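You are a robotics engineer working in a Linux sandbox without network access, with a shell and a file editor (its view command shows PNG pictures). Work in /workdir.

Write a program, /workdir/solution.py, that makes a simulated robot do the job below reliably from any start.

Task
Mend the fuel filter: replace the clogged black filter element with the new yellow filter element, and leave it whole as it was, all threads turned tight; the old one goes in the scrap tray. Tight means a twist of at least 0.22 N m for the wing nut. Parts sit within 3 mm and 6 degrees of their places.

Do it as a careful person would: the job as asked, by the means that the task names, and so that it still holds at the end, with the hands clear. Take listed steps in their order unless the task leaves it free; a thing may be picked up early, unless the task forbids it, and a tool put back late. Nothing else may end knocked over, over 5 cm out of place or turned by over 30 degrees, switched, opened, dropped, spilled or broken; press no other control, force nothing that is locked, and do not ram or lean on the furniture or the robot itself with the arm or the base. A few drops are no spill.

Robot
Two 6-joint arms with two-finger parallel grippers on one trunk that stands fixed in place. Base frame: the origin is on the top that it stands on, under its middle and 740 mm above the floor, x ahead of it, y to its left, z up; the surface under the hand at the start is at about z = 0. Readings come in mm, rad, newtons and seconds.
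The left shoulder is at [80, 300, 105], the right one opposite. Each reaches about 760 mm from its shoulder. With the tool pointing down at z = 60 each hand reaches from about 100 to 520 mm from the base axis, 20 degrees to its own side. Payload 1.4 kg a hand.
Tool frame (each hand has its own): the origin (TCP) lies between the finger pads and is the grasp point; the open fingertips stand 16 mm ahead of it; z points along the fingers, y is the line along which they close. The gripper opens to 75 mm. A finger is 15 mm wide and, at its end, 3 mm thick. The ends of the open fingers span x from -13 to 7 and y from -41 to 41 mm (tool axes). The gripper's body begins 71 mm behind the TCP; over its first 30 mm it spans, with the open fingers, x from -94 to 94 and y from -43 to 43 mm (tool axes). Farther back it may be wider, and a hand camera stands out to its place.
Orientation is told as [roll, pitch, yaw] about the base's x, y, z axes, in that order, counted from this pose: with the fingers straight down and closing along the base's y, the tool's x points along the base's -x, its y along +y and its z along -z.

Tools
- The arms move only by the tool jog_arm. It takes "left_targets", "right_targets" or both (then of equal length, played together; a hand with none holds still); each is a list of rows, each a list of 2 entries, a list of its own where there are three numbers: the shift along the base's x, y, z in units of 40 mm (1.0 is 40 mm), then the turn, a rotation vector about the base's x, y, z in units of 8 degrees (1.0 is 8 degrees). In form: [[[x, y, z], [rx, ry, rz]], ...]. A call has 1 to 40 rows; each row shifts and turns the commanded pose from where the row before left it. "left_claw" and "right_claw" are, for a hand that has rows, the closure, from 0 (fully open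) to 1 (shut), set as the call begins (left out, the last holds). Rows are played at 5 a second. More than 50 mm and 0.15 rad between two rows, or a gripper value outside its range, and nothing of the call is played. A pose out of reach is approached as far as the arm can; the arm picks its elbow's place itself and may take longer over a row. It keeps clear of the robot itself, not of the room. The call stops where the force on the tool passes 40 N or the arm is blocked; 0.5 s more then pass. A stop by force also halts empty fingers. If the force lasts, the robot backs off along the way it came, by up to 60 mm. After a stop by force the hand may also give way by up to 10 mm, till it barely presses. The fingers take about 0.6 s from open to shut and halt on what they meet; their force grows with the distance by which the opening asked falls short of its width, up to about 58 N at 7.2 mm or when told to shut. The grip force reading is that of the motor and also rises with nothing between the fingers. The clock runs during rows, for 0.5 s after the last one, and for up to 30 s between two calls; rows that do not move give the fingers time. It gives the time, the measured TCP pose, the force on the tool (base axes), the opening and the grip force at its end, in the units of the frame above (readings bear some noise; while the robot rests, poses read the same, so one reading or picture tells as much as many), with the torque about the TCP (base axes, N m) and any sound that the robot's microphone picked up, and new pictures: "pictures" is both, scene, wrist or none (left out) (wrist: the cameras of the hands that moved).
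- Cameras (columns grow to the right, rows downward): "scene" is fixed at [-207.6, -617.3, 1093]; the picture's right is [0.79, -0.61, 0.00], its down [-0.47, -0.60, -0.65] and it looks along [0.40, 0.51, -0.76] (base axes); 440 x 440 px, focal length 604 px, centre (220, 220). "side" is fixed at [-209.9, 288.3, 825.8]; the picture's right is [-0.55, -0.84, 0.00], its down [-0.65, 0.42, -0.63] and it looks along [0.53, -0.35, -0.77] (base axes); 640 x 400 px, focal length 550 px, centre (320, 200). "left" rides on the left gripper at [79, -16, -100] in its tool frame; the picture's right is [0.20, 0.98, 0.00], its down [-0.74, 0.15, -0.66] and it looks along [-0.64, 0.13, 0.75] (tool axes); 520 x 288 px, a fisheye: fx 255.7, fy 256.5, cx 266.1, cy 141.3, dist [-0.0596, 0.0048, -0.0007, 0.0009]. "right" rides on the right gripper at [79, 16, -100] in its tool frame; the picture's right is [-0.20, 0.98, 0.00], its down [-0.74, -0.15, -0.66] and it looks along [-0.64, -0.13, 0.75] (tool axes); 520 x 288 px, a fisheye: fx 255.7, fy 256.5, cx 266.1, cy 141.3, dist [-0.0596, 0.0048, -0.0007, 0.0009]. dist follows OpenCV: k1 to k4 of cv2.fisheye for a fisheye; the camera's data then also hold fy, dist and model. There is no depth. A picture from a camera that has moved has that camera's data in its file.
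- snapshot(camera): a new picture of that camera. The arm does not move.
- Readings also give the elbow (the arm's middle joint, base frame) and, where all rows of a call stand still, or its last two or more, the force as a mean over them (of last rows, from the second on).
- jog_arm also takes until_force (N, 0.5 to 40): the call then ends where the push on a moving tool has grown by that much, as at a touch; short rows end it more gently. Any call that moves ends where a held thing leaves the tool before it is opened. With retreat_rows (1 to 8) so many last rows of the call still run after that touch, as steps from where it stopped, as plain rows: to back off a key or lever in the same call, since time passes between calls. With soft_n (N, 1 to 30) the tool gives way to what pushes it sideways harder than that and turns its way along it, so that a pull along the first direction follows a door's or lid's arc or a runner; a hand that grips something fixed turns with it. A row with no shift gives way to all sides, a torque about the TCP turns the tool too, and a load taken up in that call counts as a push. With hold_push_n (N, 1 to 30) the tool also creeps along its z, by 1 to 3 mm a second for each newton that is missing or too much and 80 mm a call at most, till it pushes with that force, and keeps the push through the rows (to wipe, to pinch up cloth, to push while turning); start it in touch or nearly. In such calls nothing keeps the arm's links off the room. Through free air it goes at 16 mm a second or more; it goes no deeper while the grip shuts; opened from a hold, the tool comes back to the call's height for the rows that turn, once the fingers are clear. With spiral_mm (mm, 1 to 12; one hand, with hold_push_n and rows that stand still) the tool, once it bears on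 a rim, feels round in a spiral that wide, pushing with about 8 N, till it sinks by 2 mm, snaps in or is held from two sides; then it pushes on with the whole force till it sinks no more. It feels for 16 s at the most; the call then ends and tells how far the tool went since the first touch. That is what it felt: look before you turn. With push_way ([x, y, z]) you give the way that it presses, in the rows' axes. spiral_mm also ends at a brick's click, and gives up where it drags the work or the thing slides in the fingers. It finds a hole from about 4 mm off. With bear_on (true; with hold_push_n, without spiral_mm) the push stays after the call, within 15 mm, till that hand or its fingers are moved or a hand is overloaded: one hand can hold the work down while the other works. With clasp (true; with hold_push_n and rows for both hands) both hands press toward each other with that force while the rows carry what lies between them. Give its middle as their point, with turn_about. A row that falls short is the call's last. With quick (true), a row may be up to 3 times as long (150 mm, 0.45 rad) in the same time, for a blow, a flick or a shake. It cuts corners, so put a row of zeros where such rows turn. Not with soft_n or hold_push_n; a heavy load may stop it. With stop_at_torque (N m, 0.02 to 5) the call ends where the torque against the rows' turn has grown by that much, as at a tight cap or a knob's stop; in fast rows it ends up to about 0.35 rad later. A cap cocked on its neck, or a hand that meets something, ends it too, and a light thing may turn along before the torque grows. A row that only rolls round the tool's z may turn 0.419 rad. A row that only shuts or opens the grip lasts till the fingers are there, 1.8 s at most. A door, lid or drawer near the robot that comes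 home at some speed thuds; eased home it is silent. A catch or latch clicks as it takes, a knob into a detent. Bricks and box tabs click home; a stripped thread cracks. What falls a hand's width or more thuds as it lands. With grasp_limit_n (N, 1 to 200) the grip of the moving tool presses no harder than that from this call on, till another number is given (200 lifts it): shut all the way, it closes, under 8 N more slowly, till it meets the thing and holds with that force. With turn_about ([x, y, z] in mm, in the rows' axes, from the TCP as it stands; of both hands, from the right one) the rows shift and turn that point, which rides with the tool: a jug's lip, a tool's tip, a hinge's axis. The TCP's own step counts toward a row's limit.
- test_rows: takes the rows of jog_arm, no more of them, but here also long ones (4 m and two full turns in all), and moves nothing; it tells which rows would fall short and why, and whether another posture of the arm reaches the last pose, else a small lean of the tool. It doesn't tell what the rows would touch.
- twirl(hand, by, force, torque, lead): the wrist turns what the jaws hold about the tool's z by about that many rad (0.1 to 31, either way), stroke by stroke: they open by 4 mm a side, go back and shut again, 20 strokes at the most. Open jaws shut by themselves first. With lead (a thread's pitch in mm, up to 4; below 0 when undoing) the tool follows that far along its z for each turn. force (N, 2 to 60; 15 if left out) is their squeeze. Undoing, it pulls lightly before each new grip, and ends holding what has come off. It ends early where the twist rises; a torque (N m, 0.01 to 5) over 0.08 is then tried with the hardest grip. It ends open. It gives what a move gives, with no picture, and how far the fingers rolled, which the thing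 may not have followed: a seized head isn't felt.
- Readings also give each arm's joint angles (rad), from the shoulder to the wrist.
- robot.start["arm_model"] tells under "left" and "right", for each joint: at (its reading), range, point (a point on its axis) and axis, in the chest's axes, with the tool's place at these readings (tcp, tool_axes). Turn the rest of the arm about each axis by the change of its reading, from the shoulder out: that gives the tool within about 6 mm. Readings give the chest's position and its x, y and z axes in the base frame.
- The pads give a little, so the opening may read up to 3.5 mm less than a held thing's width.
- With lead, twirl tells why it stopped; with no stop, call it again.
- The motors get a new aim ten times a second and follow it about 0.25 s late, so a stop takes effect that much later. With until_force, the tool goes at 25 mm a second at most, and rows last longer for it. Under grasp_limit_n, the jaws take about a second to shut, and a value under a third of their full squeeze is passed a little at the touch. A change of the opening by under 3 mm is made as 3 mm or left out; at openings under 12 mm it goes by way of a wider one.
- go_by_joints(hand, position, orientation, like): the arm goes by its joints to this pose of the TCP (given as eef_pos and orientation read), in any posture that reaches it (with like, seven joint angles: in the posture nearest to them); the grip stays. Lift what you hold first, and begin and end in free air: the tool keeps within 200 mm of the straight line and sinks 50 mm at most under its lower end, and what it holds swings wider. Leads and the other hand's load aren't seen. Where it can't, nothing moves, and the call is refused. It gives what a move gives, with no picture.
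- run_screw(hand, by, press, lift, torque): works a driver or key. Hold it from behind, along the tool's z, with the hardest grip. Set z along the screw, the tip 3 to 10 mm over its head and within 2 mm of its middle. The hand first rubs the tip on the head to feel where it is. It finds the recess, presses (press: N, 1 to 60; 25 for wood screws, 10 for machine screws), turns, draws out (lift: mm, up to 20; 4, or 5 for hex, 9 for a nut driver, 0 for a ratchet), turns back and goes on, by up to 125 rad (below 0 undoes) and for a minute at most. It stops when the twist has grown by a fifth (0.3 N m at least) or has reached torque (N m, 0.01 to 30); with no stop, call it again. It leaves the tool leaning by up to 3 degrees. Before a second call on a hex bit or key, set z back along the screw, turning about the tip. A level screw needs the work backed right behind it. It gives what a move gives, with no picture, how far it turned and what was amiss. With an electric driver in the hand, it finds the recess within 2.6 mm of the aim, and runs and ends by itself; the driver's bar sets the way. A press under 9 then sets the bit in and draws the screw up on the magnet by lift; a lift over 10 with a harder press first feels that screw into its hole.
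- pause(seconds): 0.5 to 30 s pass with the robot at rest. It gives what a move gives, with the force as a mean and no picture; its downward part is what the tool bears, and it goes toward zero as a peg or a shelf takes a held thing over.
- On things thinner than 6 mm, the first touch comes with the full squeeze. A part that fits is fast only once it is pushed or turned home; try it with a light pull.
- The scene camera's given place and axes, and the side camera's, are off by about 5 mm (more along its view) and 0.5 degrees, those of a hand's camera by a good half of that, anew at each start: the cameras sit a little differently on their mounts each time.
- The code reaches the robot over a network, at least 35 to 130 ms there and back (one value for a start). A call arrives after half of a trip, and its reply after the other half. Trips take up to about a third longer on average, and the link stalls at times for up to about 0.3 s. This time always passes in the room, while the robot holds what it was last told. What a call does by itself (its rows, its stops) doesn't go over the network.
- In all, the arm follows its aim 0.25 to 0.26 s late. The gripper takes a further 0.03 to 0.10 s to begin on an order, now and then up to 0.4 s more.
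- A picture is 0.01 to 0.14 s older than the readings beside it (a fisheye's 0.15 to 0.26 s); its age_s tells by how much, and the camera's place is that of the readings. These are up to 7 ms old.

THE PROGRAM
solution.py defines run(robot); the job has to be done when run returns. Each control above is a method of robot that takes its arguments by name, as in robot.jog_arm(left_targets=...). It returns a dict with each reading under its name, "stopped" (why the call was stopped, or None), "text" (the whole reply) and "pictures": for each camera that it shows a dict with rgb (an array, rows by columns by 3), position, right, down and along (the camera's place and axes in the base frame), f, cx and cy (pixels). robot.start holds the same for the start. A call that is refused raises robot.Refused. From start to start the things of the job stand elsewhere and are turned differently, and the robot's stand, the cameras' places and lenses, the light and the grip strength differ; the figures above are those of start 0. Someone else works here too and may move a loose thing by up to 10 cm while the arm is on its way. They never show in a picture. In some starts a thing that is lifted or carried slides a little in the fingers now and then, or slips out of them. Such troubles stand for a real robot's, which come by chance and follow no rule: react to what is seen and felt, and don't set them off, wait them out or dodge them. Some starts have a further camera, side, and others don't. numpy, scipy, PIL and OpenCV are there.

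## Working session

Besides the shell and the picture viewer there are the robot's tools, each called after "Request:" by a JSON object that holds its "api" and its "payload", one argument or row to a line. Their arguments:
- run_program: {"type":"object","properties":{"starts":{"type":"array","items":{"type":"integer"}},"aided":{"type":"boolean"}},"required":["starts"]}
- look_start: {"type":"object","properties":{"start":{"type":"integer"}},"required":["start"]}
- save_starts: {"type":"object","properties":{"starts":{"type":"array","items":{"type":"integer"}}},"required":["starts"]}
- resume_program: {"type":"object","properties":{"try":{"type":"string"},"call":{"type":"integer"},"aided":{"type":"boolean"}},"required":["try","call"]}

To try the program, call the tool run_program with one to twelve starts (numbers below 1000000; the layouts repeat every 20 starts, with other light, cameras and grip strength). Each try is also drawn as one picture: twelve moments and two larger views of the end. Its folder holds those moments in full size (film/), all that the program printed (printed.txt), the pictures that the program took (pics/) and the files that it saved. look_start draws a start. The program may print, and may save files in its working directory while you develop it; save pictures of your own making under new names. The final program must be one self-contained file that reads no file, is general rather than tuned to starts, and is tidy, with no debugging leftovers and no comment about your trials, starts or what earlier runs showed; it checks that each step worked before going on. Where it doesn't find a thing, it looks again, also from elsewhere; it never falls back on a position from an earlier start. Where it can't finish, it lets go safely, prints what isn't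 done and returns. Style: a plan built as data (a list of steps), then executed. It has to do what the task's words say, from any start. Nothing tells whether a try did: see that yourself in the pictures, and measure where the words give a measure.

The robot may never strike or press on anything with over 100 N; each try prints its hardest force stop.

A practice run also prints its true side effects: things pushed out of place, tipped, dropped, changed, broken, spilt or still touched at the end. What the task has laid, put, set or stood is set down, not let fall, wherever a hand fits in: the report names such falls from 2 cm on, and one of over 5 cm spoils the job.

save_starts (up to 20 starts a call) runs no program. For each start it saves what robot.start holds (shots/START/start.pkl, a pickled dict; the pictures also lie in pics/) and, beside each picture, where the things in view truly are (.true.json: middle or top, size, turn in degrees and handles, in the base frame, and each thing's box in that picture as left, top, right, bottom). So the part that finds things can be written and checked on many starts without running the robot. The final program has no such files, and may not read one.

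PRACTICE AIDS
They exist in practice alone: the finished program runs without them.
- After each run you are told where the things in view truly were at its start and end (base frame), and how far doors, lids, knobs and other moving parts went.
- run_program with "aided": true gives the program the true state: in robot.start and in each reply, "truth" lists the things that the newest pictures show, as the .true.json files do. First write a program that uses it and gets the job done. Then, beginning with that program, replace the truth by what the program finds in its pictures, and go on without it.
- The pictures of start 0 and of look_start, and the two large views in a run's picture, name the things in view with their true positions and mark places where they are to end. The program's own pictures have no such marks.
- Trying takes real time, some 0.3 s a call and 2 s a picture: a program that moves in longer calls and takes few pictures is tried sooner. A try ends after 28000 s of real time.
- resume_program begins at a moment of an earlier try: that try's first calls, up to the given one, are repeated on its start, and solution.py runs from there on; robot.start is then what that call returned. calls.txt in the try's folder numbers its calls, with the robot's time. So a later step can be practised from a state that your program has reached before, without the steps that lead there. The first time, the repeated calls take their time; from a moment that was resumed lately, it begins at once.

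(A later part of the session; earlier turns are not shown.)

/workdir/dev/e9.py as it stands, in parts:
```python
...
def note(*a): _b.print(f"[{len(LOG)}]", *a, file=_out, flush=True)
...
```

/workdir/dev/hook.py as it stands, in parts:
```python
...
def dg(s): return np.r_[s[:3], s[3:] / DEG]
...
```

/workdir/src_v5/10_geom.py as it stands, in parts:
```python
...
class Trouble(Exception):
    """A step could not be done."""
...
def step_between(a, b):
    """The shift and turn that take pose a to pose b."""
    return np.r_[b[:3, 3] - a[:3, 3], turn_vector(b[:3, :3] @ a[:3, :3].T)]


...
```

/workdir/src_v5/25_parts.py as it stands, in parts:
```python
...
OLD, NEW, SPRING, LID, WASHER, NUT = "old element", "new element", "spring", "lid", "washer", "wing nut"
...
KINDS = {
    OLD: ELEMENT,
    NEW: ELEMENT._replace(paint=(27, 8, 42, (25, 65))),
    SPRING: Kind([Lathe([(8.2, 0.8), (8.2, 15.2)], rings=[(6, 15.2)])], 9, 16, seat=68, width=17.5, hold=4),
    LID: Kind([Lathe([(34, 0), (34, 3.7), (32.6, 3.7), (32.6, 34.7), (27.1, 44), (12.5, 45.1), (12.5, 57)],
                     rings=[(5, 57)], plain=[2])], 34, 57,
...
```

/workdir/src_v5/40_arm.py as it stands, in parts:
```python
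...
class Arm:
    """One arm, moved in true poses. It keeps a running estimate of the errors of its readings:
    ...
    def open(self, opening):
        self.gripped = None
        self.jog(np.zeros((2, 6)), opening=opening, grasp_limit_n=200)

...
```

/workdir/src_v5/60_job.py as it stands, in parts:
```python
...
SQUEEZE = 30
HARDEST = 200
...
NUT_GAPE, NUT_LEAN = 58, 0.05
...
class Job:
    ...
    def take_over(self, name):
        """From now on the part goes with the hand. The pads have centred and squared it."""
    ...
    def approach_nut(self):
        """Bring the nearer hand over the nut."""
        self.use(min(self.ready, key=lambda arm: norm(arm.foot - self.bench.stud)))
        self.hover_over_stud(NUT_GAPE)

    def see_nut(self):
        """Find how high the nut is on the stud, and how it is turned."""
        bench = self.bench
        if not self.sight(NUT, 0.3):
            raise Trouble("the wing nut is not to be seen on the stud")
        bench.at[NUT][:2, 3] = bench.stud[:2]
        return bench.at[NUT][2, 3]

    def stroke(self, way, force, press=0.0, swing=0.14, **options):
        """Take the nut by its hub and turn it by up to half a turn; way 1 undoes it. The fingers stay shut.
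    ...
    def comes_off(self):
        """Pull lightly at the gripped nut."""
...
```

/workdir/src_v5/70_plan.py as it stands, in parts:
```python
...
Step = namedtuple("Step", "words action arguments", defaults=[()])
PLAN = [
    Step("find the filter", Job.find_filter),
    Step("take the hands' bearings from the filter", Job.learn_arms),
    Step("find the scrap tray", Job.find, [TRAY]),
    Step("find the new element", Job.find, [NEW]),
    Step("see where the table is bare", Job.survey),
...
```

Request:
{"api": "run_program", "payload": {
  "starts": [112,113,114,115,116,117,118,119],
  "aided": false
}}

```text
start 112: the program ran to its end; ended at 1348 s after 652 calls; force stops 0; side effects: none; picture: runs/031_start112/film.png
truly, at the start (base frame, mm): yellow filter element middle [326.0, 47.0, 25.0], turned 29.0 degrees; filter lid middle [276.0, -72.0, 73.0], turned -85.0 degrees; nylon sealing washer middle [276.0, -72.0, 105.0], turned -85.0 degrees; wing nut middle [276.0, -72.0, 120.0], turned -85.0 degrees; scrap top [323.0, -223.0, 4.0], turned -98.0 degrees; pump barrel middle [375.0, -332.0, 36.0], turned -85.0 degrees; pump barrel middle [330.0, -335.0, 36.0], turned -85.0 degrees; delivery valve middle [380.0, -388.0, 23.0], turned -85.0 degrees; pump barrel middle [286.0, -339.0, 36.0], turned -85.0 degrees; delivery valve middle [335.0, -391.0, 23.0], turned -85.0 degrees; scrap tray middle [323.0, -223.0, 15.0], turned -98.0 degrees; parts board middle [314.0, -415.0, 22.0], turned -85.0 degrees; copper washer middle [384.0, -439.0, 21.0], turned -85.0 degrees; delivery valve middle [290.0, -395.0, 23.0], turned -85.0 degrees; pump barrel middle [241.0, -343.0, 36.0], turned -85.0 degrees; copper washer middle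 [339.0, -443.0, 21.0], turned -85.0 degrees
truly, at the end (base frame, mm): filter lid middle [276.0, -72.0, 73.0], turned -86.0 degrees; nylon sealing washer middle [275.0, -72.0, 105.0], turned -89.0 degrees; wing nut middle [276.0, -72.0, 120.0], turned -136.0 degrees; clogged black filter element middle [321.0, -224.0, 29.0], turned -116.0 degrees; scrap top [323.0, -223.0, 4.0], turned -98.0 degrees; pump barrel middle [241.0, -343.0, 36.0], turned -85.0 degrees; pump barrel middle [286.0, -339.0, 36.0], turned -85.0 degrees; pump barrel middle [330.0, -335.0, 36.0], turned -85.0 degrees; delivery valve middle [245.0, -399.0, 23.0], turned -85.0 degrees; delivery valve middle [290.0, -395.0, 23.0], turned -85.0 degrees; pump barrel middle [375.0, -332.0, 36.0], turned -85.0 degrees; parts board middle [314.0, -415.0, 22.0], turned -85.0 degrees; delivery valve middle [335.0, -391.0, 23.0], turned -85.0 degrees; copper washer middle [250.0, -450.0, 21.0], turned -85.0 degrees; copper washer middle [294.0, -447.0, 21.0], turned -85.0 degrees; delivery valve middle [380.0, -388.0, 23.0], turned -85.0 degrees
Done: the filter has its new element, the wing nut is tight, the old element is in the scrap tray.

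start 113: the program ran to its end; ended at 1316 s after 662 calls; force stops 0; side effects: none; picture: runs/031_start113/film.png
truly, at the start (base frame, mm): yellow filter element middle [129.0, 107.0, 25.0], turned 172.0 degrees; filter lid middle [253.0, -38.0, 73.0], turned -94.0 degrees; nylon sealing washer middle [253.0, -38.0, 105.0], turned -94.0 degrees; wing nut middle [253.0, -38.0, 120.0], turned -94.0 degrees; scrap top [227.0, -181.0, 4.0], turned -88.0 degrees; pump barrel middle [312.0, -309.0, 36.0], turned -94.0 degrees; pump barrel middle [267.0, -306.0, 36.0], turned -94.0 degrees; pump barrel middle [222.0, -303.0, 36.0], turned -94.0 degrees; delivery valve middle [308.0, -365.0, 23.0], turned -94.0 degrees; delivery valve middle [263.0, -362.0, 23.0], turned -94.0 degrees; parts board middle [239.0, -382.0, 22.0], turned -94.0 degrees; delivery valve middle [218.0, -359.0, 23.0], turned -94.0 degrees; pump barrel middle [177.0, -300.0, 36.0], turned -94.0 degrees; copper washer middle [305.0, -417.0, 21.0], turned -94.0 degrees; copper washer middle [260.0, -414.0, 21.0], turned -94.0 degrees; delivery valve middle [174.0, -356.0, 23.0], turned -94.0 degrees
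truly, at the end (base frame, mm): yellow filter element middle [253.0, -38.0, 43.0], turned 145.0 degrees; filter lid middle [253.0, -37.0, 73.0], turned -97.0 degrees; nylon sealing washer middle [253.0, -37.0, 105.0], turned -98.0 degrees; wing nut middle [253.0, -38.0, 120.0], turned -127.0 degrees; clogged black filter element middle [227.0, -182.0, 29.0], turned -112.0 degrees; scrap top [227.0, -181.0, 4.0], turned -88.0 degrees; pump barrel middle [267.0, -306.0, 36.0], turned -94.0 degrees; pump barrel middle [312.0, -309.0, 36.0], turned -94.0 degrees; pump barrel middle [222.0, -303.0, 36.0], turned -94.0 degrees; delivery valve middle [263.0, -362.0, 23.0], turned -94.0 degrees; delivery valve middle [308.0, -365.0, 23.0], turned -94.0 degrees; delivery valve middle [218.0, -359.0, 23.0], turned -94.0 degrees; parts board middle [239.0, -382.0, 22.0], turned -94.0 degrees; copper washer middle [260.0, -414.0, 21.0], turned -94.0 degrees; copper washer middle [305.0, -417.0, 21.0], turned -94.0 degrees; pump barrel middle [177.0, -300.0, 36.0], turned -94.0 degrees
Trouble in 'lay the washer aside': the fingers missed the washer
Done: the filter has its new element, the wing nut is tight, the old element is in the scrap tray.

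start 114: the program ran to its end; ended at 1407 s after 724 calls; force stops 1, the hardest at 40 N; side effects: none; picture: runs/031_start114/film.png
truly, at the start (base frame, mm): yellow filter element middle [210.0, 104.0, 25.0], turned -9.0 degrees; filter lid middle [248.0, -84.0, 73.0], turned -85.0 degrees; nylon sealing washer middle [248.0, -84.0, 105.0], turned -85.0 degrees; wing nut middle [248.0, -84.0, 120.0], turned -85.0 degrees; scrap top [184.0, -230.0, 4.0], turned -94.0 degrees; pump barrel middle [347.0, -344.0, 36.0], turned -85.0 degrees; pump barrel middle [302.0, -348.0, 36.0], turned -85.0 degrees; delivery valve middle [351.0, -400.0, 23.0], turned -85.0 degrees; pump barrel middle [257.0, -351.0, 36.0], turned -85.0 degrees; delivery valve middle [306.0, -403.0, 23.0], turned -85.0 degrees; copper washer middle [355.0, -452.0, 21.0], turned -85.0 degrees; parts board middle [286.0, -427.0, 22.0], turned -85.0 degrees; delivery valve middle [262.0, -407.0, 23.0], turned -85.0 degrees; copper washer middle [311.0, -455.0, 21.0], turned -85.0 degrees; pump barrel middle [212.0, -355.0, 36.0], turned -85.0 degrees; valve spring middle [359.0, -501.0, 22.0], turned -85.0 degrees
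truly, at the end (base frame, mm): yellow filter element middle [249.0, -84.0, 43.0], turned -27.0 degrees; filter lid middle [248.0, -84.0, 73.0], turned -74.0 degrees; nylon sealing washer middle [249.0, -84.0, 105.0], turned -77.0 degrees; wing nut middle [248.0, -84.0, 120.0], turned -132.0 degrees; clogged black filter element middle [184.0, -230.0, 29.0], turned -38.0 degrees; scrap top [184.0, -230.0, 4.0], turned -94.0 degrees; pump barrel middle [257.0, -351.0, 36.0], turned -85.0 degrees; pump barrel middle [302.0, -348.0, 36.0], turned -85.0 degrees; pump barrel middle [212.0, -355.0, 36.0], turned -85.0 degrees; pump barrel middle [347.0, -344.0, 36.0], turned -85.0 degrees; delivery valve middle [262.0, -407.0, 23.0], turned -85.0 degrees; delivery valve middle [306.0, -403.0, 23.0], turned -85.0 degrees; parts board middle [286.0, -427.0, 22.0], turned -85.0 degrees; delivery valve middle [217.0, -410.0, 23.0], turned -85.0 degrees; delivery valve middle [351.0, -400.0, 23.0], turned -85.0 degrees; copper washer middle [266.0, -459.0, 21.0], turned -85.0 degrees
Done: the filter has its new element, the wing nut is tight, the old element is in the scrap tray.

start 115: the program ran to its end; ended at 1320 s after 656 calls; force stops 0; side effects: none; picture: runs/031_start115/film.png
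truly, at the start (base frame, mm): yellow filter element middle [121.0, 46.0, 25.0], turned 86.0 degrees; filter lid middle [258.0, -14.0, 73.0], turned -92.0 degrees; nylon sealing washer middle [258.0, -14.0, 105.0], turned -92.0 degrees; wing nut middle [258.0, -14.0, 120.0], turned -92.0 degrees; scrap top [296.0, -150.0, 4.0], turned -85.0 degrees; pump barrel middle [327.0, -284.0, 36.0], turned -92.0 degrees; delivery valve middle [325.0, -340.0, 23.0], turned -92.0 degrees; pump barrel middle [282.0, -282.0, 36.0], turned -92.0 degrees; copper washer middle [323.0, -392.0, 21.0], turned -92.0 degrees; delivery valve middle [280.0, -338.0, 23.0], turned -92.0 degrees; pump barrel middle [237.0, -281.0, 36.0], turned -92.0 degrees; copper washer middle [278.0, -390.0, 21.0], turned -92.0 degrees; parts board middle [257.0, -359.0, 22.0], turned -92.0 degrees; valve spring middle [322.0, -442.0, 22.0], turned -92.0 degrees; delivery valve middle [235.0, -337.0, 23.0], turned -92.0 degrees; scrap tray middle [296.0, -150.0, 15.0], turned -85.0 degrees
truly, at the end (base frame, mm): yellow filter element middle [257.0, -15.0, 43.0], turned 61.0 degrees; filter lid middle [258.0, -15.0, 73.0], turned -91.0 degrees; nylon sealing washer middle [257.0, -14.0, 105.0], turned -93.0 degrees; wing nut middle [258.0, -14.0, 120.0], turned -146.0 degrees; clogged black filter element middle [293.0, -150.0, 29.0], turned -115.0 degrees; scrap top [296.0, -150.0, 4.0], turned -85.0 degrees; pump barrel middle [282.0, -282.0, 36.0], turned -92.0 degrees; pump barrel middle [237.0, -281.0, 36.0], turned -92.0 degrees; delivery valve middle [280.0, -338.0, 23.0], turned -92.0 degrees; delivery valve middle [235.0, -337.0, 23.0], turned -92.0 degrees; pump barrel middle [327.0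, -284.0, 36.0], turned -92.0 degrees; copper washer middle [278.0, -390.0, 21.0], turned -92.0 degrees; parts board middle [257.0, -359.0, 22.0], turned -92.0 degrees; copper washer middle [233.0, -389.0, 21.0], turned -92.0 degrees; delivery valve middle [325.0, -340.0, 23.0], turned -92.0 degrees; pump barrel middle [192.0, -279.0, 36.0], turned -92.0 degrees
Done: the filter has its new element, the wing nut is tight, the old element is in the scrap tray.

start 116: the program ran to its end; ended at 1325 s after 678 calls; force stops 0; side effects: none; picture: runs/031_start116/film.png
truly, at the start (base frame, mm): yellow filter element middle [150.0, 137.0, 25.0], turned -51.0 degrees; filter lid middle [222.0, 33.0, 73.0], turned -93.0 degrees; nylon sealing washer middle [222.0, 33.0, 105.0], turned -93.0 degrees; wing nut middle [222.0, 33.0, 120.0], turned -93.0 degrees; scrap top [164.0, -117.0, 4.0], turned -90.0 degrees; pump barrel middle [287.0, -238.0, 36.0], turned -93.0 degrees; delivery valve middle [284.0, -294.0, 23.0], turned -93.0 degrees; copper washer middle [282.0, -346.0, 21.0], turned -93.0 degrees; valve spring middle [279.0, -395.0, 22.0], turned -93.0 degrees; pump barrel middle [242.0, -236.0, 36.0], turned -93.0 degrees; delivery valve middle [239.0, -292.0, 23.0], turned -93.0 degrees; copper washer middle [237.0, -343.0, 21.0], turned -93.0 degrees; parts board middle [216.0, -312.0, 22.0], turned -93.0 degrees; valve spring middle [234.0, -393.0, 22.0], turned -93.0 degrees; pump barrel middle [197.0, -233.0, 36.0], turned -93.0 degrees; delivery valve middle [194.0, -289.0, 23.0], turned -93.0 degrees
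truly, at the end (base frame, mm): yellow filter element middle [222.0, 33.0, 43.0], turned -50.0 degrees; filter lid middle [221.0, 33.0, 73.0], turned -93.0 degrees; nylon sealing washer middle [221.0, 33.0, 105.0], turned -93.0 degrees; wing nut middle [222.0, 33.0, 120.0], turned 104.0 degrees; clogged black filter element middle [165.0, -114.0, 29.0], turned -110.0 degrees; scrap top [164.0, -117.0, 4.0], turned -90.0 degrees; copper washer middle [282.0, -346.0, 21.0], turned -93.0 degrees; copper washer middle [237.0, -343.0, 21.0], turned -93.0 degrees; valve spring middle [279.0, -395.0, 22.0], turned -93.0 degrees; delivery valve middle [284.0, -294.0, 23.0], turned -93.0 degrees; valve spring middle [234.0, -393.0, 22.0], turned -93.0 degrees; delivery valve middle [239.0, -292.0, 23.0], turned -93.0 degrees; copper washer middle [192.0, -341.0, 21.0], turned -93.0 degrees; pump barrel middle [287.0, -238.0, 36.0], turned -93.0 degrees; pump barrel middle [242.0, -236.0, 36.0], turned -93.0 degrees; parts board middle [216.0, -312.0, 22.0], turned -93.0 degrees
Done: the filter has its new element, the wing nut is tight, the old element is in the scrap tray.

start 117: the program ran to its end; ended at 2949 s after 1180 calls; force stops 0; side effects: none; picture: runs/031_start117/film.png
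truly, at the start (base frame, mm): yellow filter element middle [241.0, 148.0, 25.0], turned -25.0 degrees; filter lid middle [243.0, -22.0, 73.0], turned -96.0 degrees; nylon sealing washer middle [243.0, -22.0, 105.0], turned -96.0 degrees; wing nut middle [243.0, -22.0, 120.0], turned -96.0 degrees; scrap top [240.0, -164.0, 4.0], turned -95.0 degrees; pump barrel middle [293.0, -295.0, 36.0], turned -96.0 degrees; delivery valve middle [287.0, -351.0, 23.0], turned -96.0 degrees; pump barrel middle [248.0, -291.0, 36.0], turned -96.0 degrees; copper washer middle [282.0, -403.0, 21.0], turned -96.0 degrees; delivery valve middle [242.0, -346.0, 23.0], turned -96.0 degrees; pump barrel middle [203.0, -286.0, 36.0], turned -96.0 degrees; copper washer middle [237.0, -398.0, 21.0], turned -96.0 degrees; parts board middle [217.0, -366.0, 22.0], turned -96.0 degrees; valve spring middle [276.0, -452.0, 22.0], turned -96.0 degrees; delivery valve middle [197.0, -342.0, 23.0], turned -96.0 degrees; scrap tray middle [240.0, -164.0, 15.0], turned -95.0 degrees
truly, at the end (base frame, mm): yellow filter element middle [241.0, 148.0, 25.0], turned -25.0 degrees; filter lid middle [243.0, -22.0, 73.0], turned -96.0 degrees; nylon sealing washer middle [243.0, -22.0, 105.0], turned -96.0 degrees; wing nut middle [154.0, 114.0, 10.0], turned 78.0 degrees; scrap top [240.0, -164.0, 4.0], turned -95.0 degrees; pump barrel middle [248.0, -291.0, 36.0], turned -96.0 degrees; pump barrel middle [293.0, -295.0, 36.0], turned -96.0 degrees; delivery valve middle [242.0, -346.0, 23.0], turned -96.0 degrees; delivery valve middle [287.0, -351.0, 23.0], turned -96.0 degrees; pump barrel middle [203.0, -286.0, 36.0], turned -96.0 degrees; copper washer middle [237.0, -398.0, 21.0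], turned -96.0 degrees; copper washer middle [282.0, -403.0, 21.0], turned -96.0 degrees; parts board middle [217.0, -366.0, 22.0], turned -96.0 degrees; delivery valve middle [197.0, -342.0, 23.0], turned -96.0 degrees; copper washer middle [192.0, -393.0, 21.0], turned -96.0 degrees; pump barrel middle [158.0, -281.0, 36.0], turned -96.0 degrees
Trouble in 'unscrew the wing nut': the wing nut does not come off
Trouble in 'unscrew the wing nut': the wing nut does not come off
Trouble in 'unscrew the wing nut': the wing nut does not come off
Trouble in 'lay the washer aside': the fingers missed the washer
Trouble in 'lay the washer aside': the fingers missed the washer
Trouble in 'lay the washer aside': the fingers missed the washer
Trouble in 'lay the washer aside': the fingers missed the washer
Trouble in 'lay the washer aside': the fingers missed the washer
Trouble in 'lay the washer aside': the fingers missed the washer
Not done: lay the washer aside; lay the lid aside; lay the spring aside; put the old element in the scrap tray; put the new element on the stud; put the spring on the stud; put the lid on the stud; put the washer on the stud; put the wing nut on the stud; turn the wing nut tight; take the hands away

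start 118: the program ran to its end; ended at 1262 s after 663 calls; force stops 0; side effects: none; picture: runs/031_start118/film.png
truly, at the start (base frame, mm): yellow filter element middle [251.0, 165.0, 25.0], turned 50.0 degrees; filter lid middle [267.0, 12.0, 73.0], turned -92.0 degrees; nylon sealing washer middle [267.0, 12.0, 105.0], turned -92.0 degrees; wing nut middle [267.0, 12.0, 120.0], turned -92.0 degrees; scrap top [294.0, -143.0, 4.0], turned -95.0 degrees; pump barrel middle [334.0, -258.0, 36.0], turned -92.0 degrees; delivery valve middle [332.0, -314.0, 23.0], turned -92.0 degrees; copper washer middle [330.0, -366.0, 21.0], turned -92.0 degrees; pump barrel middle [289.0, -256.0, 36.0], turned -92.0 degrees; delivery valve middle [287.0, -312.0, 23.0], turned -92.0 degrees; copper washer middle [285.0, -364.0, 21.0], turned -92.0 degrees; valve spring middle [328.0, -416.0, 22.0], turned -92.0 degrees; parts board middle [264.0, -333.0, 22.0], turned -92.0 degrees; pump barrel middle [244.0, -254.0, 36.0], turned -92.0 degrees; delivery valve middle [242.0, -310.0, 23.0], turned -92.0 degrees; valve spring middle [283.0, -414.0, 22.0], turned -92.0 degrees
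truly, at the end (base frame, mm): filter lid middle [266.0, 12.0, 73.0], turned -91.0 degrees; nylon sealing washer middle [266.0, 12.0, 105.0], turned -92.0 degrees; wing nut middle [267.0, 12.0, 120.0], turned -60.0 degrees; clogged black filter element middle [292.0, -144.0, 29.0], turned -113.0 degrees; scrap top [294.0, -143.0, 4.0], turned -95.0 degrees; copper washer middle [285.0, -364.0, 21.0], turned -92.0 degrees; copper washer middle [240.0, -362.0, 21.0], turned -92.0 degrees; delivery valve middle [287.0, -312.0, 23.0], turned -92.0 degrees; copper washer middle [330.0, -366.0, 21.0], turned -92.0 degrees; valve spring middle [283.0, -414.0, 22.0], turned -92.0 degrees; delivery valve middle [242.0, -310.0, 23.0], turned -92.0 degrees; parts board middle [264.0, -333.0, 22.0], turned -92.0 degrees; pump barrel middle [289.0, -256.0, 36.0], turned -92.0 degrees; valve spring middle [238.0, -412.0, 22.0], turned -92.0 degrees; delivery valve middle [332.0, -314.0, 23.0], turned -92.0 degrees; pump barrel middle [244.0, -254.0, 36.0], turned -92.0 degrees
Done: the filter has its new element, the wing nut is tight, the old element is in the scrap tray.

start 119: the program ran to its end; ended at 1351 s after 730 calls; force stops 0; side effects: none; picture: runs/031_start119/film.png
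truly, at the start (base frame, mm): yellow filter element middle [136.0, 3.0, 25.0], turned -12.0 degrees; filter lid middle [246.0, 48.0, 73.0], turned -85.0 degrees; nylon sealing washer middle [246.0, 48.0, 105.0], turned -85.0 degrees; wing nut middle [246.0, 48.0, 120.0], turned -85.0 degrees; scrap top [237.0, -116.0, 4.0], turned -82.0 degrees; copper washer middle [359.0, -318.0, 21.0], turned -85.0 degrees; delivery valve middle [354.0, -266.0, 23.0], turned -85.0 degrees; valve spring middle [363.0, -368.0, 22.0], turned -85.0 degrees; pump barrel middle [348.0, -210.0, 36.0], turned -85.0 degrees; copper washer middle [314.0, -322.0, 21.0], turned -85.0 degrees; delivery valve middle [309.0, -271.0, 23.0], turned -85.0 degrees; valve spring middle [319.0, -372.0, 22.0], turned -85.0 degrees; pump barrel middle [303.0, -215.0, 36.0], turned -85.0 degrees; parts board middle [289.0, -295.0, 22.0], turned -85.0 degrees; copper washer middle [269.0, -327.0, 21.0], turned -85.0 degrees; delivery valve middle [264.0, -275.0, 23.0], turned -85.0 degrees
truly, at the end (base frame, mm): yellow filter element middle [246.0, 47.0, 43.0], turned 10.0 degrees; filter lid middle [245.0, 48.0, 73.0], turned -84.0 degrees; nylon sealing washer middle [245.0, 48.0, 105.0], turned -87.0 degrees; wing nut middle [246.0, 48.0, 120.0], turned 128.0 degrees; clogged black filter element middle [239.0, -113.0, 29.0], turned -98.0 degrees; scrap top [237.0, -116.0, 4.0], turned -82.0 degrees; copper washer middle [269.0, -327.0, 21.0], turned -85.0 degrees; valve spring middle [274.0, -376.0, 22.0], turned -85.0 degrees; copper washer middle [314.0, -322.0, 21.0], turned -85.0 degrees; copper washer middle [224.0, -331.0, 21.0], turned -85.0 degrees; valve spring middle [319.0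, -372.0, 22.0], turned -85.0 degrees; valve spring middle [229.0, -381.0, 22.0], turned -85.0 degrees; delivery valve middle [264.0, -275.0, 23.0], turned -85.0 degrees; delivery valve middle [309.0, -271.0, 23.0], turned -85.0 degrees; delivery valve middle [219.0, -279.0, 23.0], turned -85.0 degrees; parts board middle [289.0, -295.0, 22.0], turned -85.0 degrees
Done: the filter has its new element, the wing nut is tight, the old element is in the scrap tray.
```

```bash
cd /workdir && cp solution.py solution_v5.py && ls runs/031_start117/pics | grep png | tr '\n' ' ' | cut -c1-4500
```

```text
000_left.png 000_right.png 000_scene.png 000_side.png 007_left.png 009_left.png 012_left.png 014_left.png 016_left.png 019_left.png 022_left.png 025_left.png 027_left.png 034_right.png 036_right.png 038_right.png 041_right.png 043_right.png 046_right.png 048_right.png 052_right.png 054_right.png 056_scene.png 057_side.png 058_scene.png 059_side.png 062_right.png 064_right.png 067_right.png 069_right.png 071_right.png 073_scene.png 074_side.png 078_left.png 081_left.png 083_left.png 085_left.png 088_left.png 089_scene.png 090_side.png 094_right.png 096_right.png 099_right.png 1002_right.png 1012_right.png 101_right.png 1020_right.png 1028_right.png 1036_right.png 103_right.png 1043_right.png 1050_right.png 1059_right.png 1067_right.png 1075_right.png 107_right.png 1083_right.png 1092_right.png 109_right.png 1100_right.png 1108_right.png 1117_right.png 111_right.png 1125_right.png 1135_right.png 113_right.png 1145_right.png 1149_right.png 1162_right.png 1166_right.png 1169_left.png 116_right.png 117_scene.png 1183_left.png 118_side.png 1196_left.png 1209_left.png 120_right.png 1223_left.png 1237_left.png 129_right.png 139_right.png 148_right.png 156_right.png 164_right.png 173_right.png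 183_right.png 192_right.png 200_right.png 208_right.png 216_right.png 223_right.png 233_right.png 242_right.png 252_right.png 261_right.png 269_right.png 278_right.png 286_right.png 295_right.png 305_right.png 313_right.png 321_right.png 330_right.png 339_right.png 346_right.png 356_right.png 364_right.png 373_right.png 380_right.png 387_right.png 395_right.png 404_right.png 412_right.png 420_right.png 427_right.png 435_right.png 443_right.png 451_right.png 462_right.png 471_right.png 480_right.png 487_right.png 495_right.png 504_right.png 512_right.png 520_right.png 527_right.png 536_right.png 543_right.png 552_right.png 561_right.png 570_right.png 579_right.png 588_right.png 596_right.png 604_right.png 611_right.png 620_right.png 628_right.png 635_right.png 642_right.png 651_right.png 660_right.png 669_right.png 678_right.png 685_right.png 693_right.png 701_right.png 709_right.png 719_right.png 727_right.png 735_right.png 744_right.png 753_right.png 761_right.png 770_right.png 778_right.png 787_right.png 796_right.png 805_right.png 813_right.png 821_right.png 830_right.png 838_right.png 846_right.png 855_right.png 864_right.png 874_right.png 882_right.png 890_right.png 898_right.png 906_right.png 915_right.png 924_right.png 933_right.png 941_right.png 950_right.png 959_right.png 967_right.png 975_right.png 984_right.png 993_right.png 
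```

View /workdir/runs/031_start117/film.png

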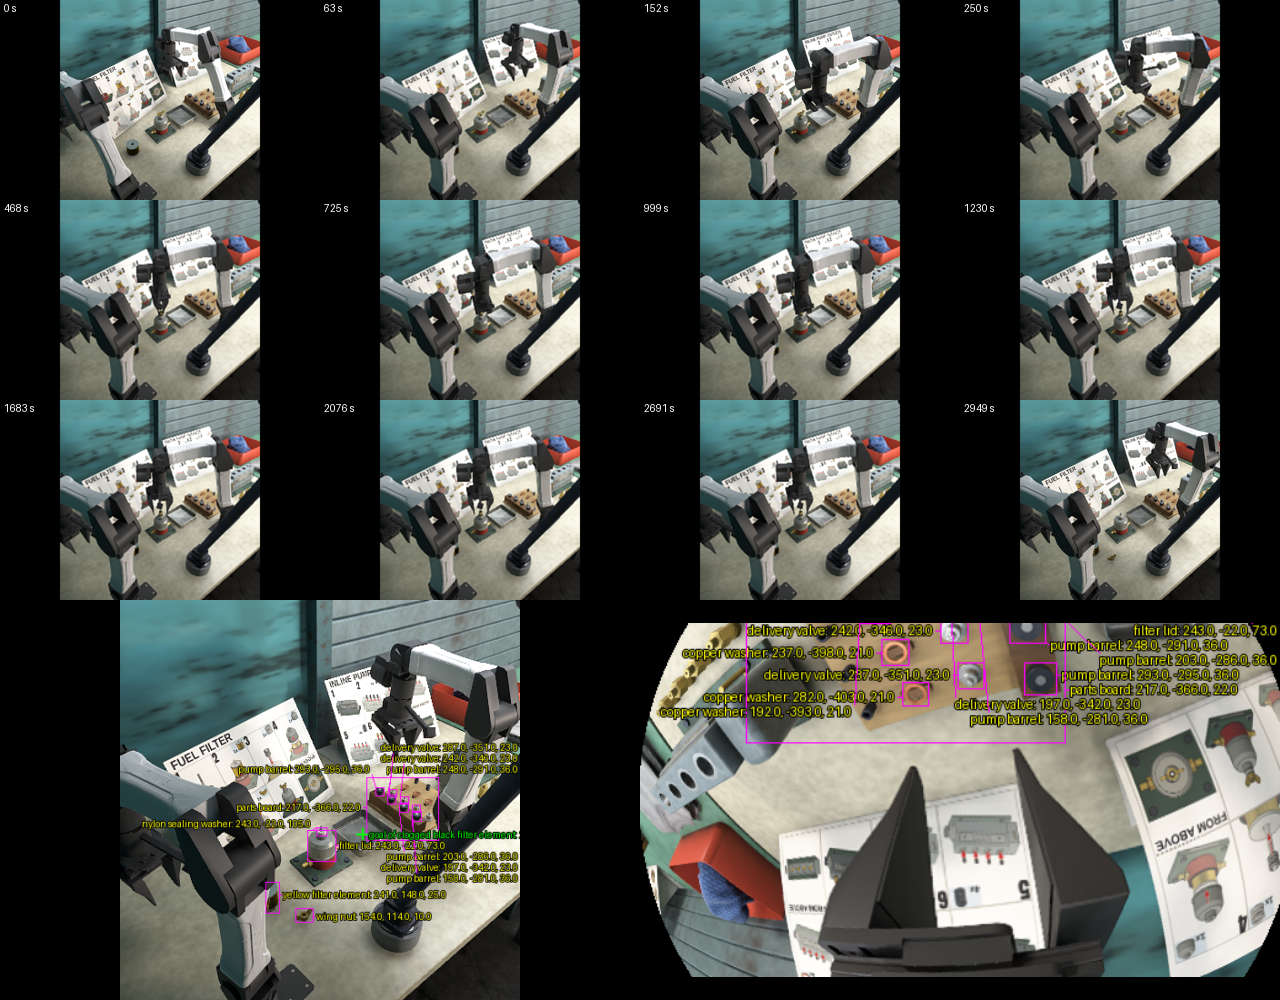

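```bash
cd /workdir && python3 - <<'EOF'
import cv2,numpy as np
d='runs/031_start117/pics/'
names=['007_left','014_left','019_left','034_right','041_right','046_right','120_right','269_right','504_right','1145_right','1169_left','1183_left']
ims=[]
for n in names:
    im=cv2.imread(d+n+'.png');cv2.putText(im,n,(4,20),0,0.7,(0,0,255),2);ims.append(im)
cv2.imwrite('/tmp/a.png',np.vstack([np.hstack(ims[i:i+3]) for i in range(0,12,3)]))
EOF
cat mk.sh; ls dev; grep -n '#D$' src/*.py | cut -c1-230
```

```text
#!/bin/sh
# mk.sh exp.py : library + logging + experiment
cd /workdir; cat src/[1-8]*.py dev/hook.py $1 > solution.py; python3 -m py_compile solution.py
ba.pkl
base0.py
chk.sh
e1.py
e2.py
e3.py
e4.py
e5.py
e6.py
e7.py
e8.py
e9.py
ed.py
hook.py
lib.py
mkstates.py
mount.pkl
nut0.pkl
o.sh
ov.py
s.sh
samples.pkl
sheet.py
t1.py
t10.py
t11.py
t12.py
t13.py
t14.py
t15.py
t16.py
t2.py
t3.py
t4.py
t5.py
t6.py
t7.py
t8.py
t9.py
v0.py
v1.py
src/30_vision.py:231:        weights.any() and note('   cand %.0f' % (kind.tilt / DEG), guess[:2, 3], '%.2f' % weights.sum(), np.sort([f.score for f in fits])[-8:])  #D
src/40_arm.py:193:                note('   HELD UP %.1f %.1f' % (at_first, self.lag), self.pose[:3, 3])  #D
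src/40_arm.py:196:        note('   lowered %.0f %.1f %.1f' % (depth, at_first, self.lag - at_first))  #D
src/40_arm.py:217:        note('   settled', miss)  #D
src/40_arm.py:273:        note('   height %.1f' % rise)  #D
src/60_job.py:55:            note('   self', dg(fit.step), '%.2f' % fit.score, fit.count)  #D
src/60_job.py:93:        note('   grasp', dg(axes.T @ near.step), '%.2f' % near.score, dg(axes.T @ far.step), '%.2f %.1f' % (far.score, apart), off(self, self.held, fit.pose))  #D
src/60_job.py:106:        note('   sight', name, dg(fit.step), '%.2f' % fit.score, fit.count, 'z %.2f yaw %.0f' % (fit.pose[2, 3], yaw_of(fit.pose) / DEG), off(self, name, fit.pose @ kind.rest))  #D
src/60_job.py:129:        note('  locate', name, round(kind.tilt / DEG), pose is not None and off(self, name, pose @ kind.rest))  #D
src/60_job.py:291:        note('  hold', hold.arm.side, round(hold.lean, 2), np.round(hold.twists, 1))  #D
src/60_job.py:337:        note('  grip', name, arm.opening, arm.reading('grasp_force'))  #D
src/60_job.py:433:            note('   down %.2f %.2f' % (before, self.lowest), self.arm.reading('mean force'), (self.arm.read - self.arm.aim)[:3, 3])  #D
src/60_job.py:470:                note('  spot', spot, round(hold.lean, 2), hold.twists)  #D
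src/60_job.py:484:            note('  clutter %.3f' % clutter)  #D
src/60_job.py:506:            note('  miss', miss)  #D
src/60_job.py:519:            note('  first %.2f' % (self.lowest - entry), ahead)  #D
src/60_job.py:522:                note('  enter %.2f' % (self.lowest - entry), size, arm.reading('contact_force'), (arm.read - arm.aim)[:3, 3])  #D
src/60_job.py:581:        note('  stroke %.0f of %.0f' % (turned / DEG, turns[-1] / DEG), arm.reading('wrist_torque'), dg(step_between(arm.aim, arm.read)), arm.opening)  #D
src/60_job.py:589:        note('  pull %.2f' % (self.arm.pose[2, 3] - before))  #D
src/60_job.py:603:            note('   twist', arm.reading('wrist_torque'), '%.1f' % (yaw_of(arm.pose) / DEG), arm.opening)  #D
src/60_job.py:680:        note('  filter', centre, yaw_of(self.bench.base) / DEG, tr('filter lid'), self.cameras)  #D
src/70_plan.py:32:            note('TROUBLE', trouble)  #D
src/70_plan.py:40:        note('STEP', step.words)  #D
```

View /tmp/a.png

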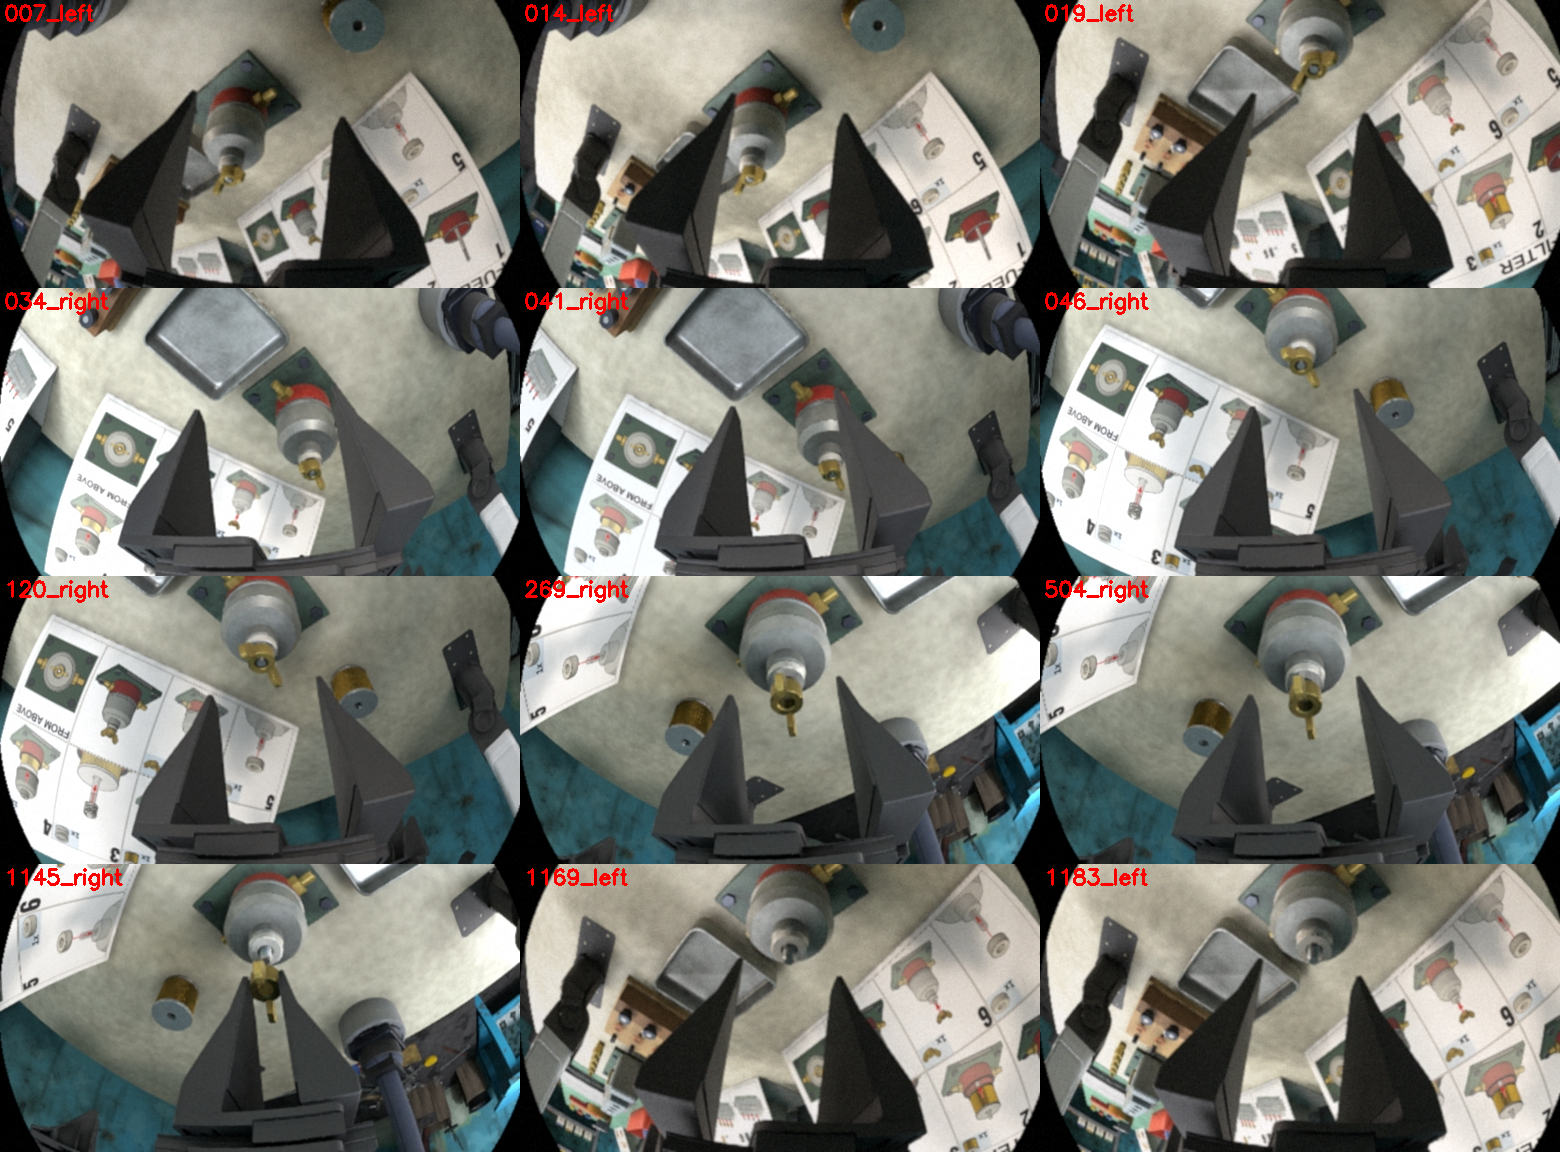

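```bash
cd /workdir && cat > dev/e10.py <<'EOF'

# rig: pull at the nut after 18 strokes whatever its seen height; stop after the lid is laid aside
def _unscrew(self):
    if NUT not in self.bench.stack:
        return
    self.approach_nut()
    for count in range(40):
        height = self.see_nut()
        self.stroke(1, HARDEST if count < 2 else SQUEEZE)
        if (count > 17 or height > KINDS[NUT].seat + 5.5) and self.comes_off():
            self.take_over(NUT)
            return
        self.arm.open(NUT_GAPE)
    raise Trouble("the wing nut does not come off")
PLAN[5] = Step("unscrew the wing nut", _unscrew)
_ff = Arm.find_fingers
def _ff2(self, view, prior):
    m = self.mount
    p = _ff(self, view, prior)
    note('   fingers', self.side, dg(step_between(m, self.mount)), '%.2f' % FITS[-1]['score'])
    return p
Arm.find_fingers = _ff2
EOF
./mk.sh dev/e10.py
```

```text
(no output)
```

Request:
{"api": "run_program", "payload": {
  "starts": [117,113,114],
  "aided": true
}}

```text
start 117: the program ran to its end; ended at 1459 s after 710 calls; force stops 0; side effects: none; picture: runs/032_start117/film.png
truly, at the start (base frame, mm): yellow filter element middle [241.0, 148.0, 25.0], turned -25.0 degrees; filter lid middle [243.0, -22.0, 73.0], turned -96.0 degrees; nylon sealing washer middle [243.0, -22.0, 105.0], turned -96.0 degrees; wing nut middle [243.0, -22.0, 120.0], turned -96.0 degrees; scrap top [240.0, -164.0, 4.0], turned -95.0 degrees; pump barrel middle [293.0, -295.0, 36.0], turned -96.0 degrees; delivery valve middle [287.0, -351.0, 23.0], turned -96.0 degrees; pump barrel middle [248.0, -291.0, 36.0], turned -96.0 degrees; copper washer middle [282.0, -403.0, 21.0], turned -96.0 degrees; delivery valve middle [242.0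, -346.0, 23.0], turned -96.0 degrees; pump barrel middle [203.0, -286.0, 36.0], turned -96.0 degrees; copper washer middle [237.0, -398.0, 21.0], turned -96.0 degrees; parts board middle [217.0, -366.0, 22.0], turned -96.0 degrees; valve spring middle [276.0, -452.0, 22.0], turned -96.0 degrees; delivery valve middle [197.0, -342.0, 23.0], turned -96.0 degrees; scrap tray middle [240.0, -164.0, 15.0], turned -95.0 degrees
truly, at the end (base frame, mm): filter lid middle [243.0, -21.0, 73.0], turned -92.0 degrees; nylon sealing washer middle [242.0, -21.0, 105.0], turned -98.0 degrees; wing nut middle [243.0, -22.0, 120.0], turned 119.0 degrees; clogged black filter element middle [241.0, -163.0, 29.0], turned -115.0 degrees; scrap top [240.0, -164.0, 4.0], turned -95.0 degrees; pump barrel middle [248.0, -291.0, 36.0], turned -96.0 degrees; pump barrel middle [293.0, -295.0, 36.0], turned -96.0 degrees; delivery valve middle [242.0, -346.0, 23.0], turned -96.0 degrees; delivery valve middle [287.0, -351.0, 23.0], turned -96.0 degrees; pump barrel middle [203.0, -286.0, 36.0], turned -96.0 degrees; copper washer middle [237.0, -398.0, 21.0], turned -96.0 degrees; copper washer middle [282.0, -403.0, 21.0], turned -96.0 degrees; parts board middle [217.0, -366.0, 22.0], turned -96.0 degrees; delivery valve middle [197.0, -342.0, 23.0], turned -96.0 degrees; copper washer middle [192.0, -393.0, 21.0], turned -96.0 degrees; pump barrel middle [158.0, -281.0, 36.0], turned -96.0 degrees
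Trouble in 'unscrew the wing nut': the wing nut is not to be seen on the stud
Done: the filter has its new element, the wing nut is tight, the old element is in the scrap tray.

start 113: the program ran to its end; ended at 1316 s after 657 calls; force stops 0; side effects: none; picture: runs/032_start113/film.png
truly, at the start (base frame, mm): yellow filter element middle [129.0, 107.0, 25.0], turned 172.0 degrees; filter lid middle [253.0, -38.0, 73.0], turned -94.0 degrees; nylon sealing washer middle [253.0, -38.0, 105.0], turned -94.0 degrees; wing nut middle [253.0, -38.0, 120.0], turned -94.0 degrees; scrap top [227.0, -181.0, 4.0], turned -88.0 degrees; pump barrel middle [312.0, -309.0, 36.0], turned -94.0 degrees; pump barrel middle [267.0, -306.0, 36.0], turned -94.0 degrees; pump barrel middle [222.0, -303.0, 36.0], turned -94.0 degrees; delivery valve middle [308.0, -365.0, 23.0], turned -94.0 degrees; delivery valve middle [263.0, -362.0, 23.0], turned -94.0 degrees; parts board middle [239.0, -382.0, 22.0], turned -94.0 degrees; delivery valve middle [218.0, -359.0, 23.0], turned -94.0 degrees; pump barrel middle [177.0, -300.0, 36.0], turned -94.0 degrees; copper washer middle [305.0, -417.0, 21.0], turned -94.0 degrees; copper washer middle [260.0, -414.0, 21.0], turned -94.0 degrees; delivery valve middle [174.0, -356.0, 23.0], turned -94.0 degrees
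truly, at the end (base frame, mm): yellow filter element middle [253.0, -38.0, 43.0], turned 145.0 degrees; filter lid middle [253.0, -37.0, 73.0], turned -97.0 degrees; nylon sealing washer middle [253.0, -37.0, 105.0], turned -97.0 degrees; wing nut middle [253.0, -38.0, 120.0], turned -124.0 degrees; clogged black filter element middle [223.0, -183.0, 29.0], turned -111.0 degrees; scrap top [227.0, -181.0, 4.0], turned -88.0 degrees; pump barrel middle [267.0, -306.0, 36.0], turned -94.0 degrees; pump barrel middle [312.0, -309.0, 36.0], turned -94.0 degrees; pump barrel middle [222.0, -303.0, 36.0], turned -94.0 degrees; delivery valve middle [263.0, -362.0, 23.0], turned -94.0 degrees; delivery valve middle [308.0, -365.0, 23.0], turned -94.0 degrees; delivery valve middle [218.0, -359.0, 23.0], turned -94.0 degrees; parts board middle [239.0, -382.0, 22.0], turned -94.0 degrees; copper washer middle [260.0, -414.0, 21.0], turned -94.0 degrees; copper washer middle [305.0, -417.0, 21.0], turned -94.0 degrees; pump barrel middle [177.0, -300.0, 36.0], turned -94.0 degrees
Done: the filter has its new element, the wing nut is tight, the old element is in the scrap tray.

start 114: the program ran to its end; ended at 1311 s after 664 calls; force stops 0; side effects: none; picture: runs/032_start114/film.png
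truly, at the start (base frame, mm): yellow filter element middle [210.0, 104.0, 25.0], turned -9.0 degrees; filter lid middle [248.0, -84.0, 73.0], turned -85.0 degrees; nylon sealing washer middle [248.0, -84.0, 105.0], turned -85.0 degrees; wing nut middle [248.0, -84.0, 120.0], turned -85.0 degrees; scrap top [184.0, -230.0, 4.0], turned -94.0 degrees; pump barrel middle [347.0, -344.0, 36.0], turned -85.0 degrees; pump barrel middle [302.0, -348.0, 36.0], turned -85.0 degrees; delivery valve middle [351.0, -400.0, 23.0], turned -85.0 degrees; pump barrel middle [257.0, -351.0, 36.0], turned -85.0 degrees; delivery valve middle [306.0, -403.0, 23.0], turned -85.0 degrees; copper washer middle [355.0, -452.0, 21.0], turned -85.0 degrees; parts board middle [286.0, -427.0, 22.0], turned -85.0 degrees; delivery valve middle [262.0, -407.0, 23.0], turned -85.0 degrees; copper washer middle [311.0, -455.0, 21.0], turned -85.0 degrees; pump barrel middle [212.0, -355.0, 36.0], turned -85.0 degrees; valve spring middle [359.0, -501.0, 22.0], turned -85.0 degrees
truly, at the end (base frame, mm): yellow filter element middle [248.0, -84.0, 43.0], turned -30.0 degrees; filter lid middle [248.0, -84.0, 73.0], turned -85.0 degrees; nylon sealing washer middle [248.0, -84.0, 105.0], turned -64.0 degrees; wing nut middle [248.0, -84.0, 120.0], turned -133.0 degrees; clogged black filter element middle [181.0, -228.0, 29.0], turned -38.0 degrees; scrap top [184.0, -230.0, 4.0], turned -94.0 degrees; pump barrel middle [257.0, -351.0, 36.0], turned -85.0 degrees; pump barrel middle [302.0, -348.0, 36.0], turned -85.0 degrees; pump barrel middle [212.0, -355.0, 36.0], turned -85.0 degrees; pump barrel middle [347.0, -344.0, 36.0], turned -85.0 degrees; delivery valve middle [262.0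, -407.0, 23.0], turned -85.0 degrees; delivery valve middle [306.0, -403.0, 23.0], turned -85.0 degrees; delivery valve middle [217.0, -410.0, 23.0], turned -85.0 degrees; parts board middle [286.0, -427.0, 22.0], turned -85.0 degrees; delivery valve middle [351.0, -400.0, 23.0], turned -85.0 degrees; copper washer middle [266.0, -459.0, 21.0], turned -85.0 degrees
Done: the filter has its new element, the wing nut is tight, the old element is in the scrap tray.
```

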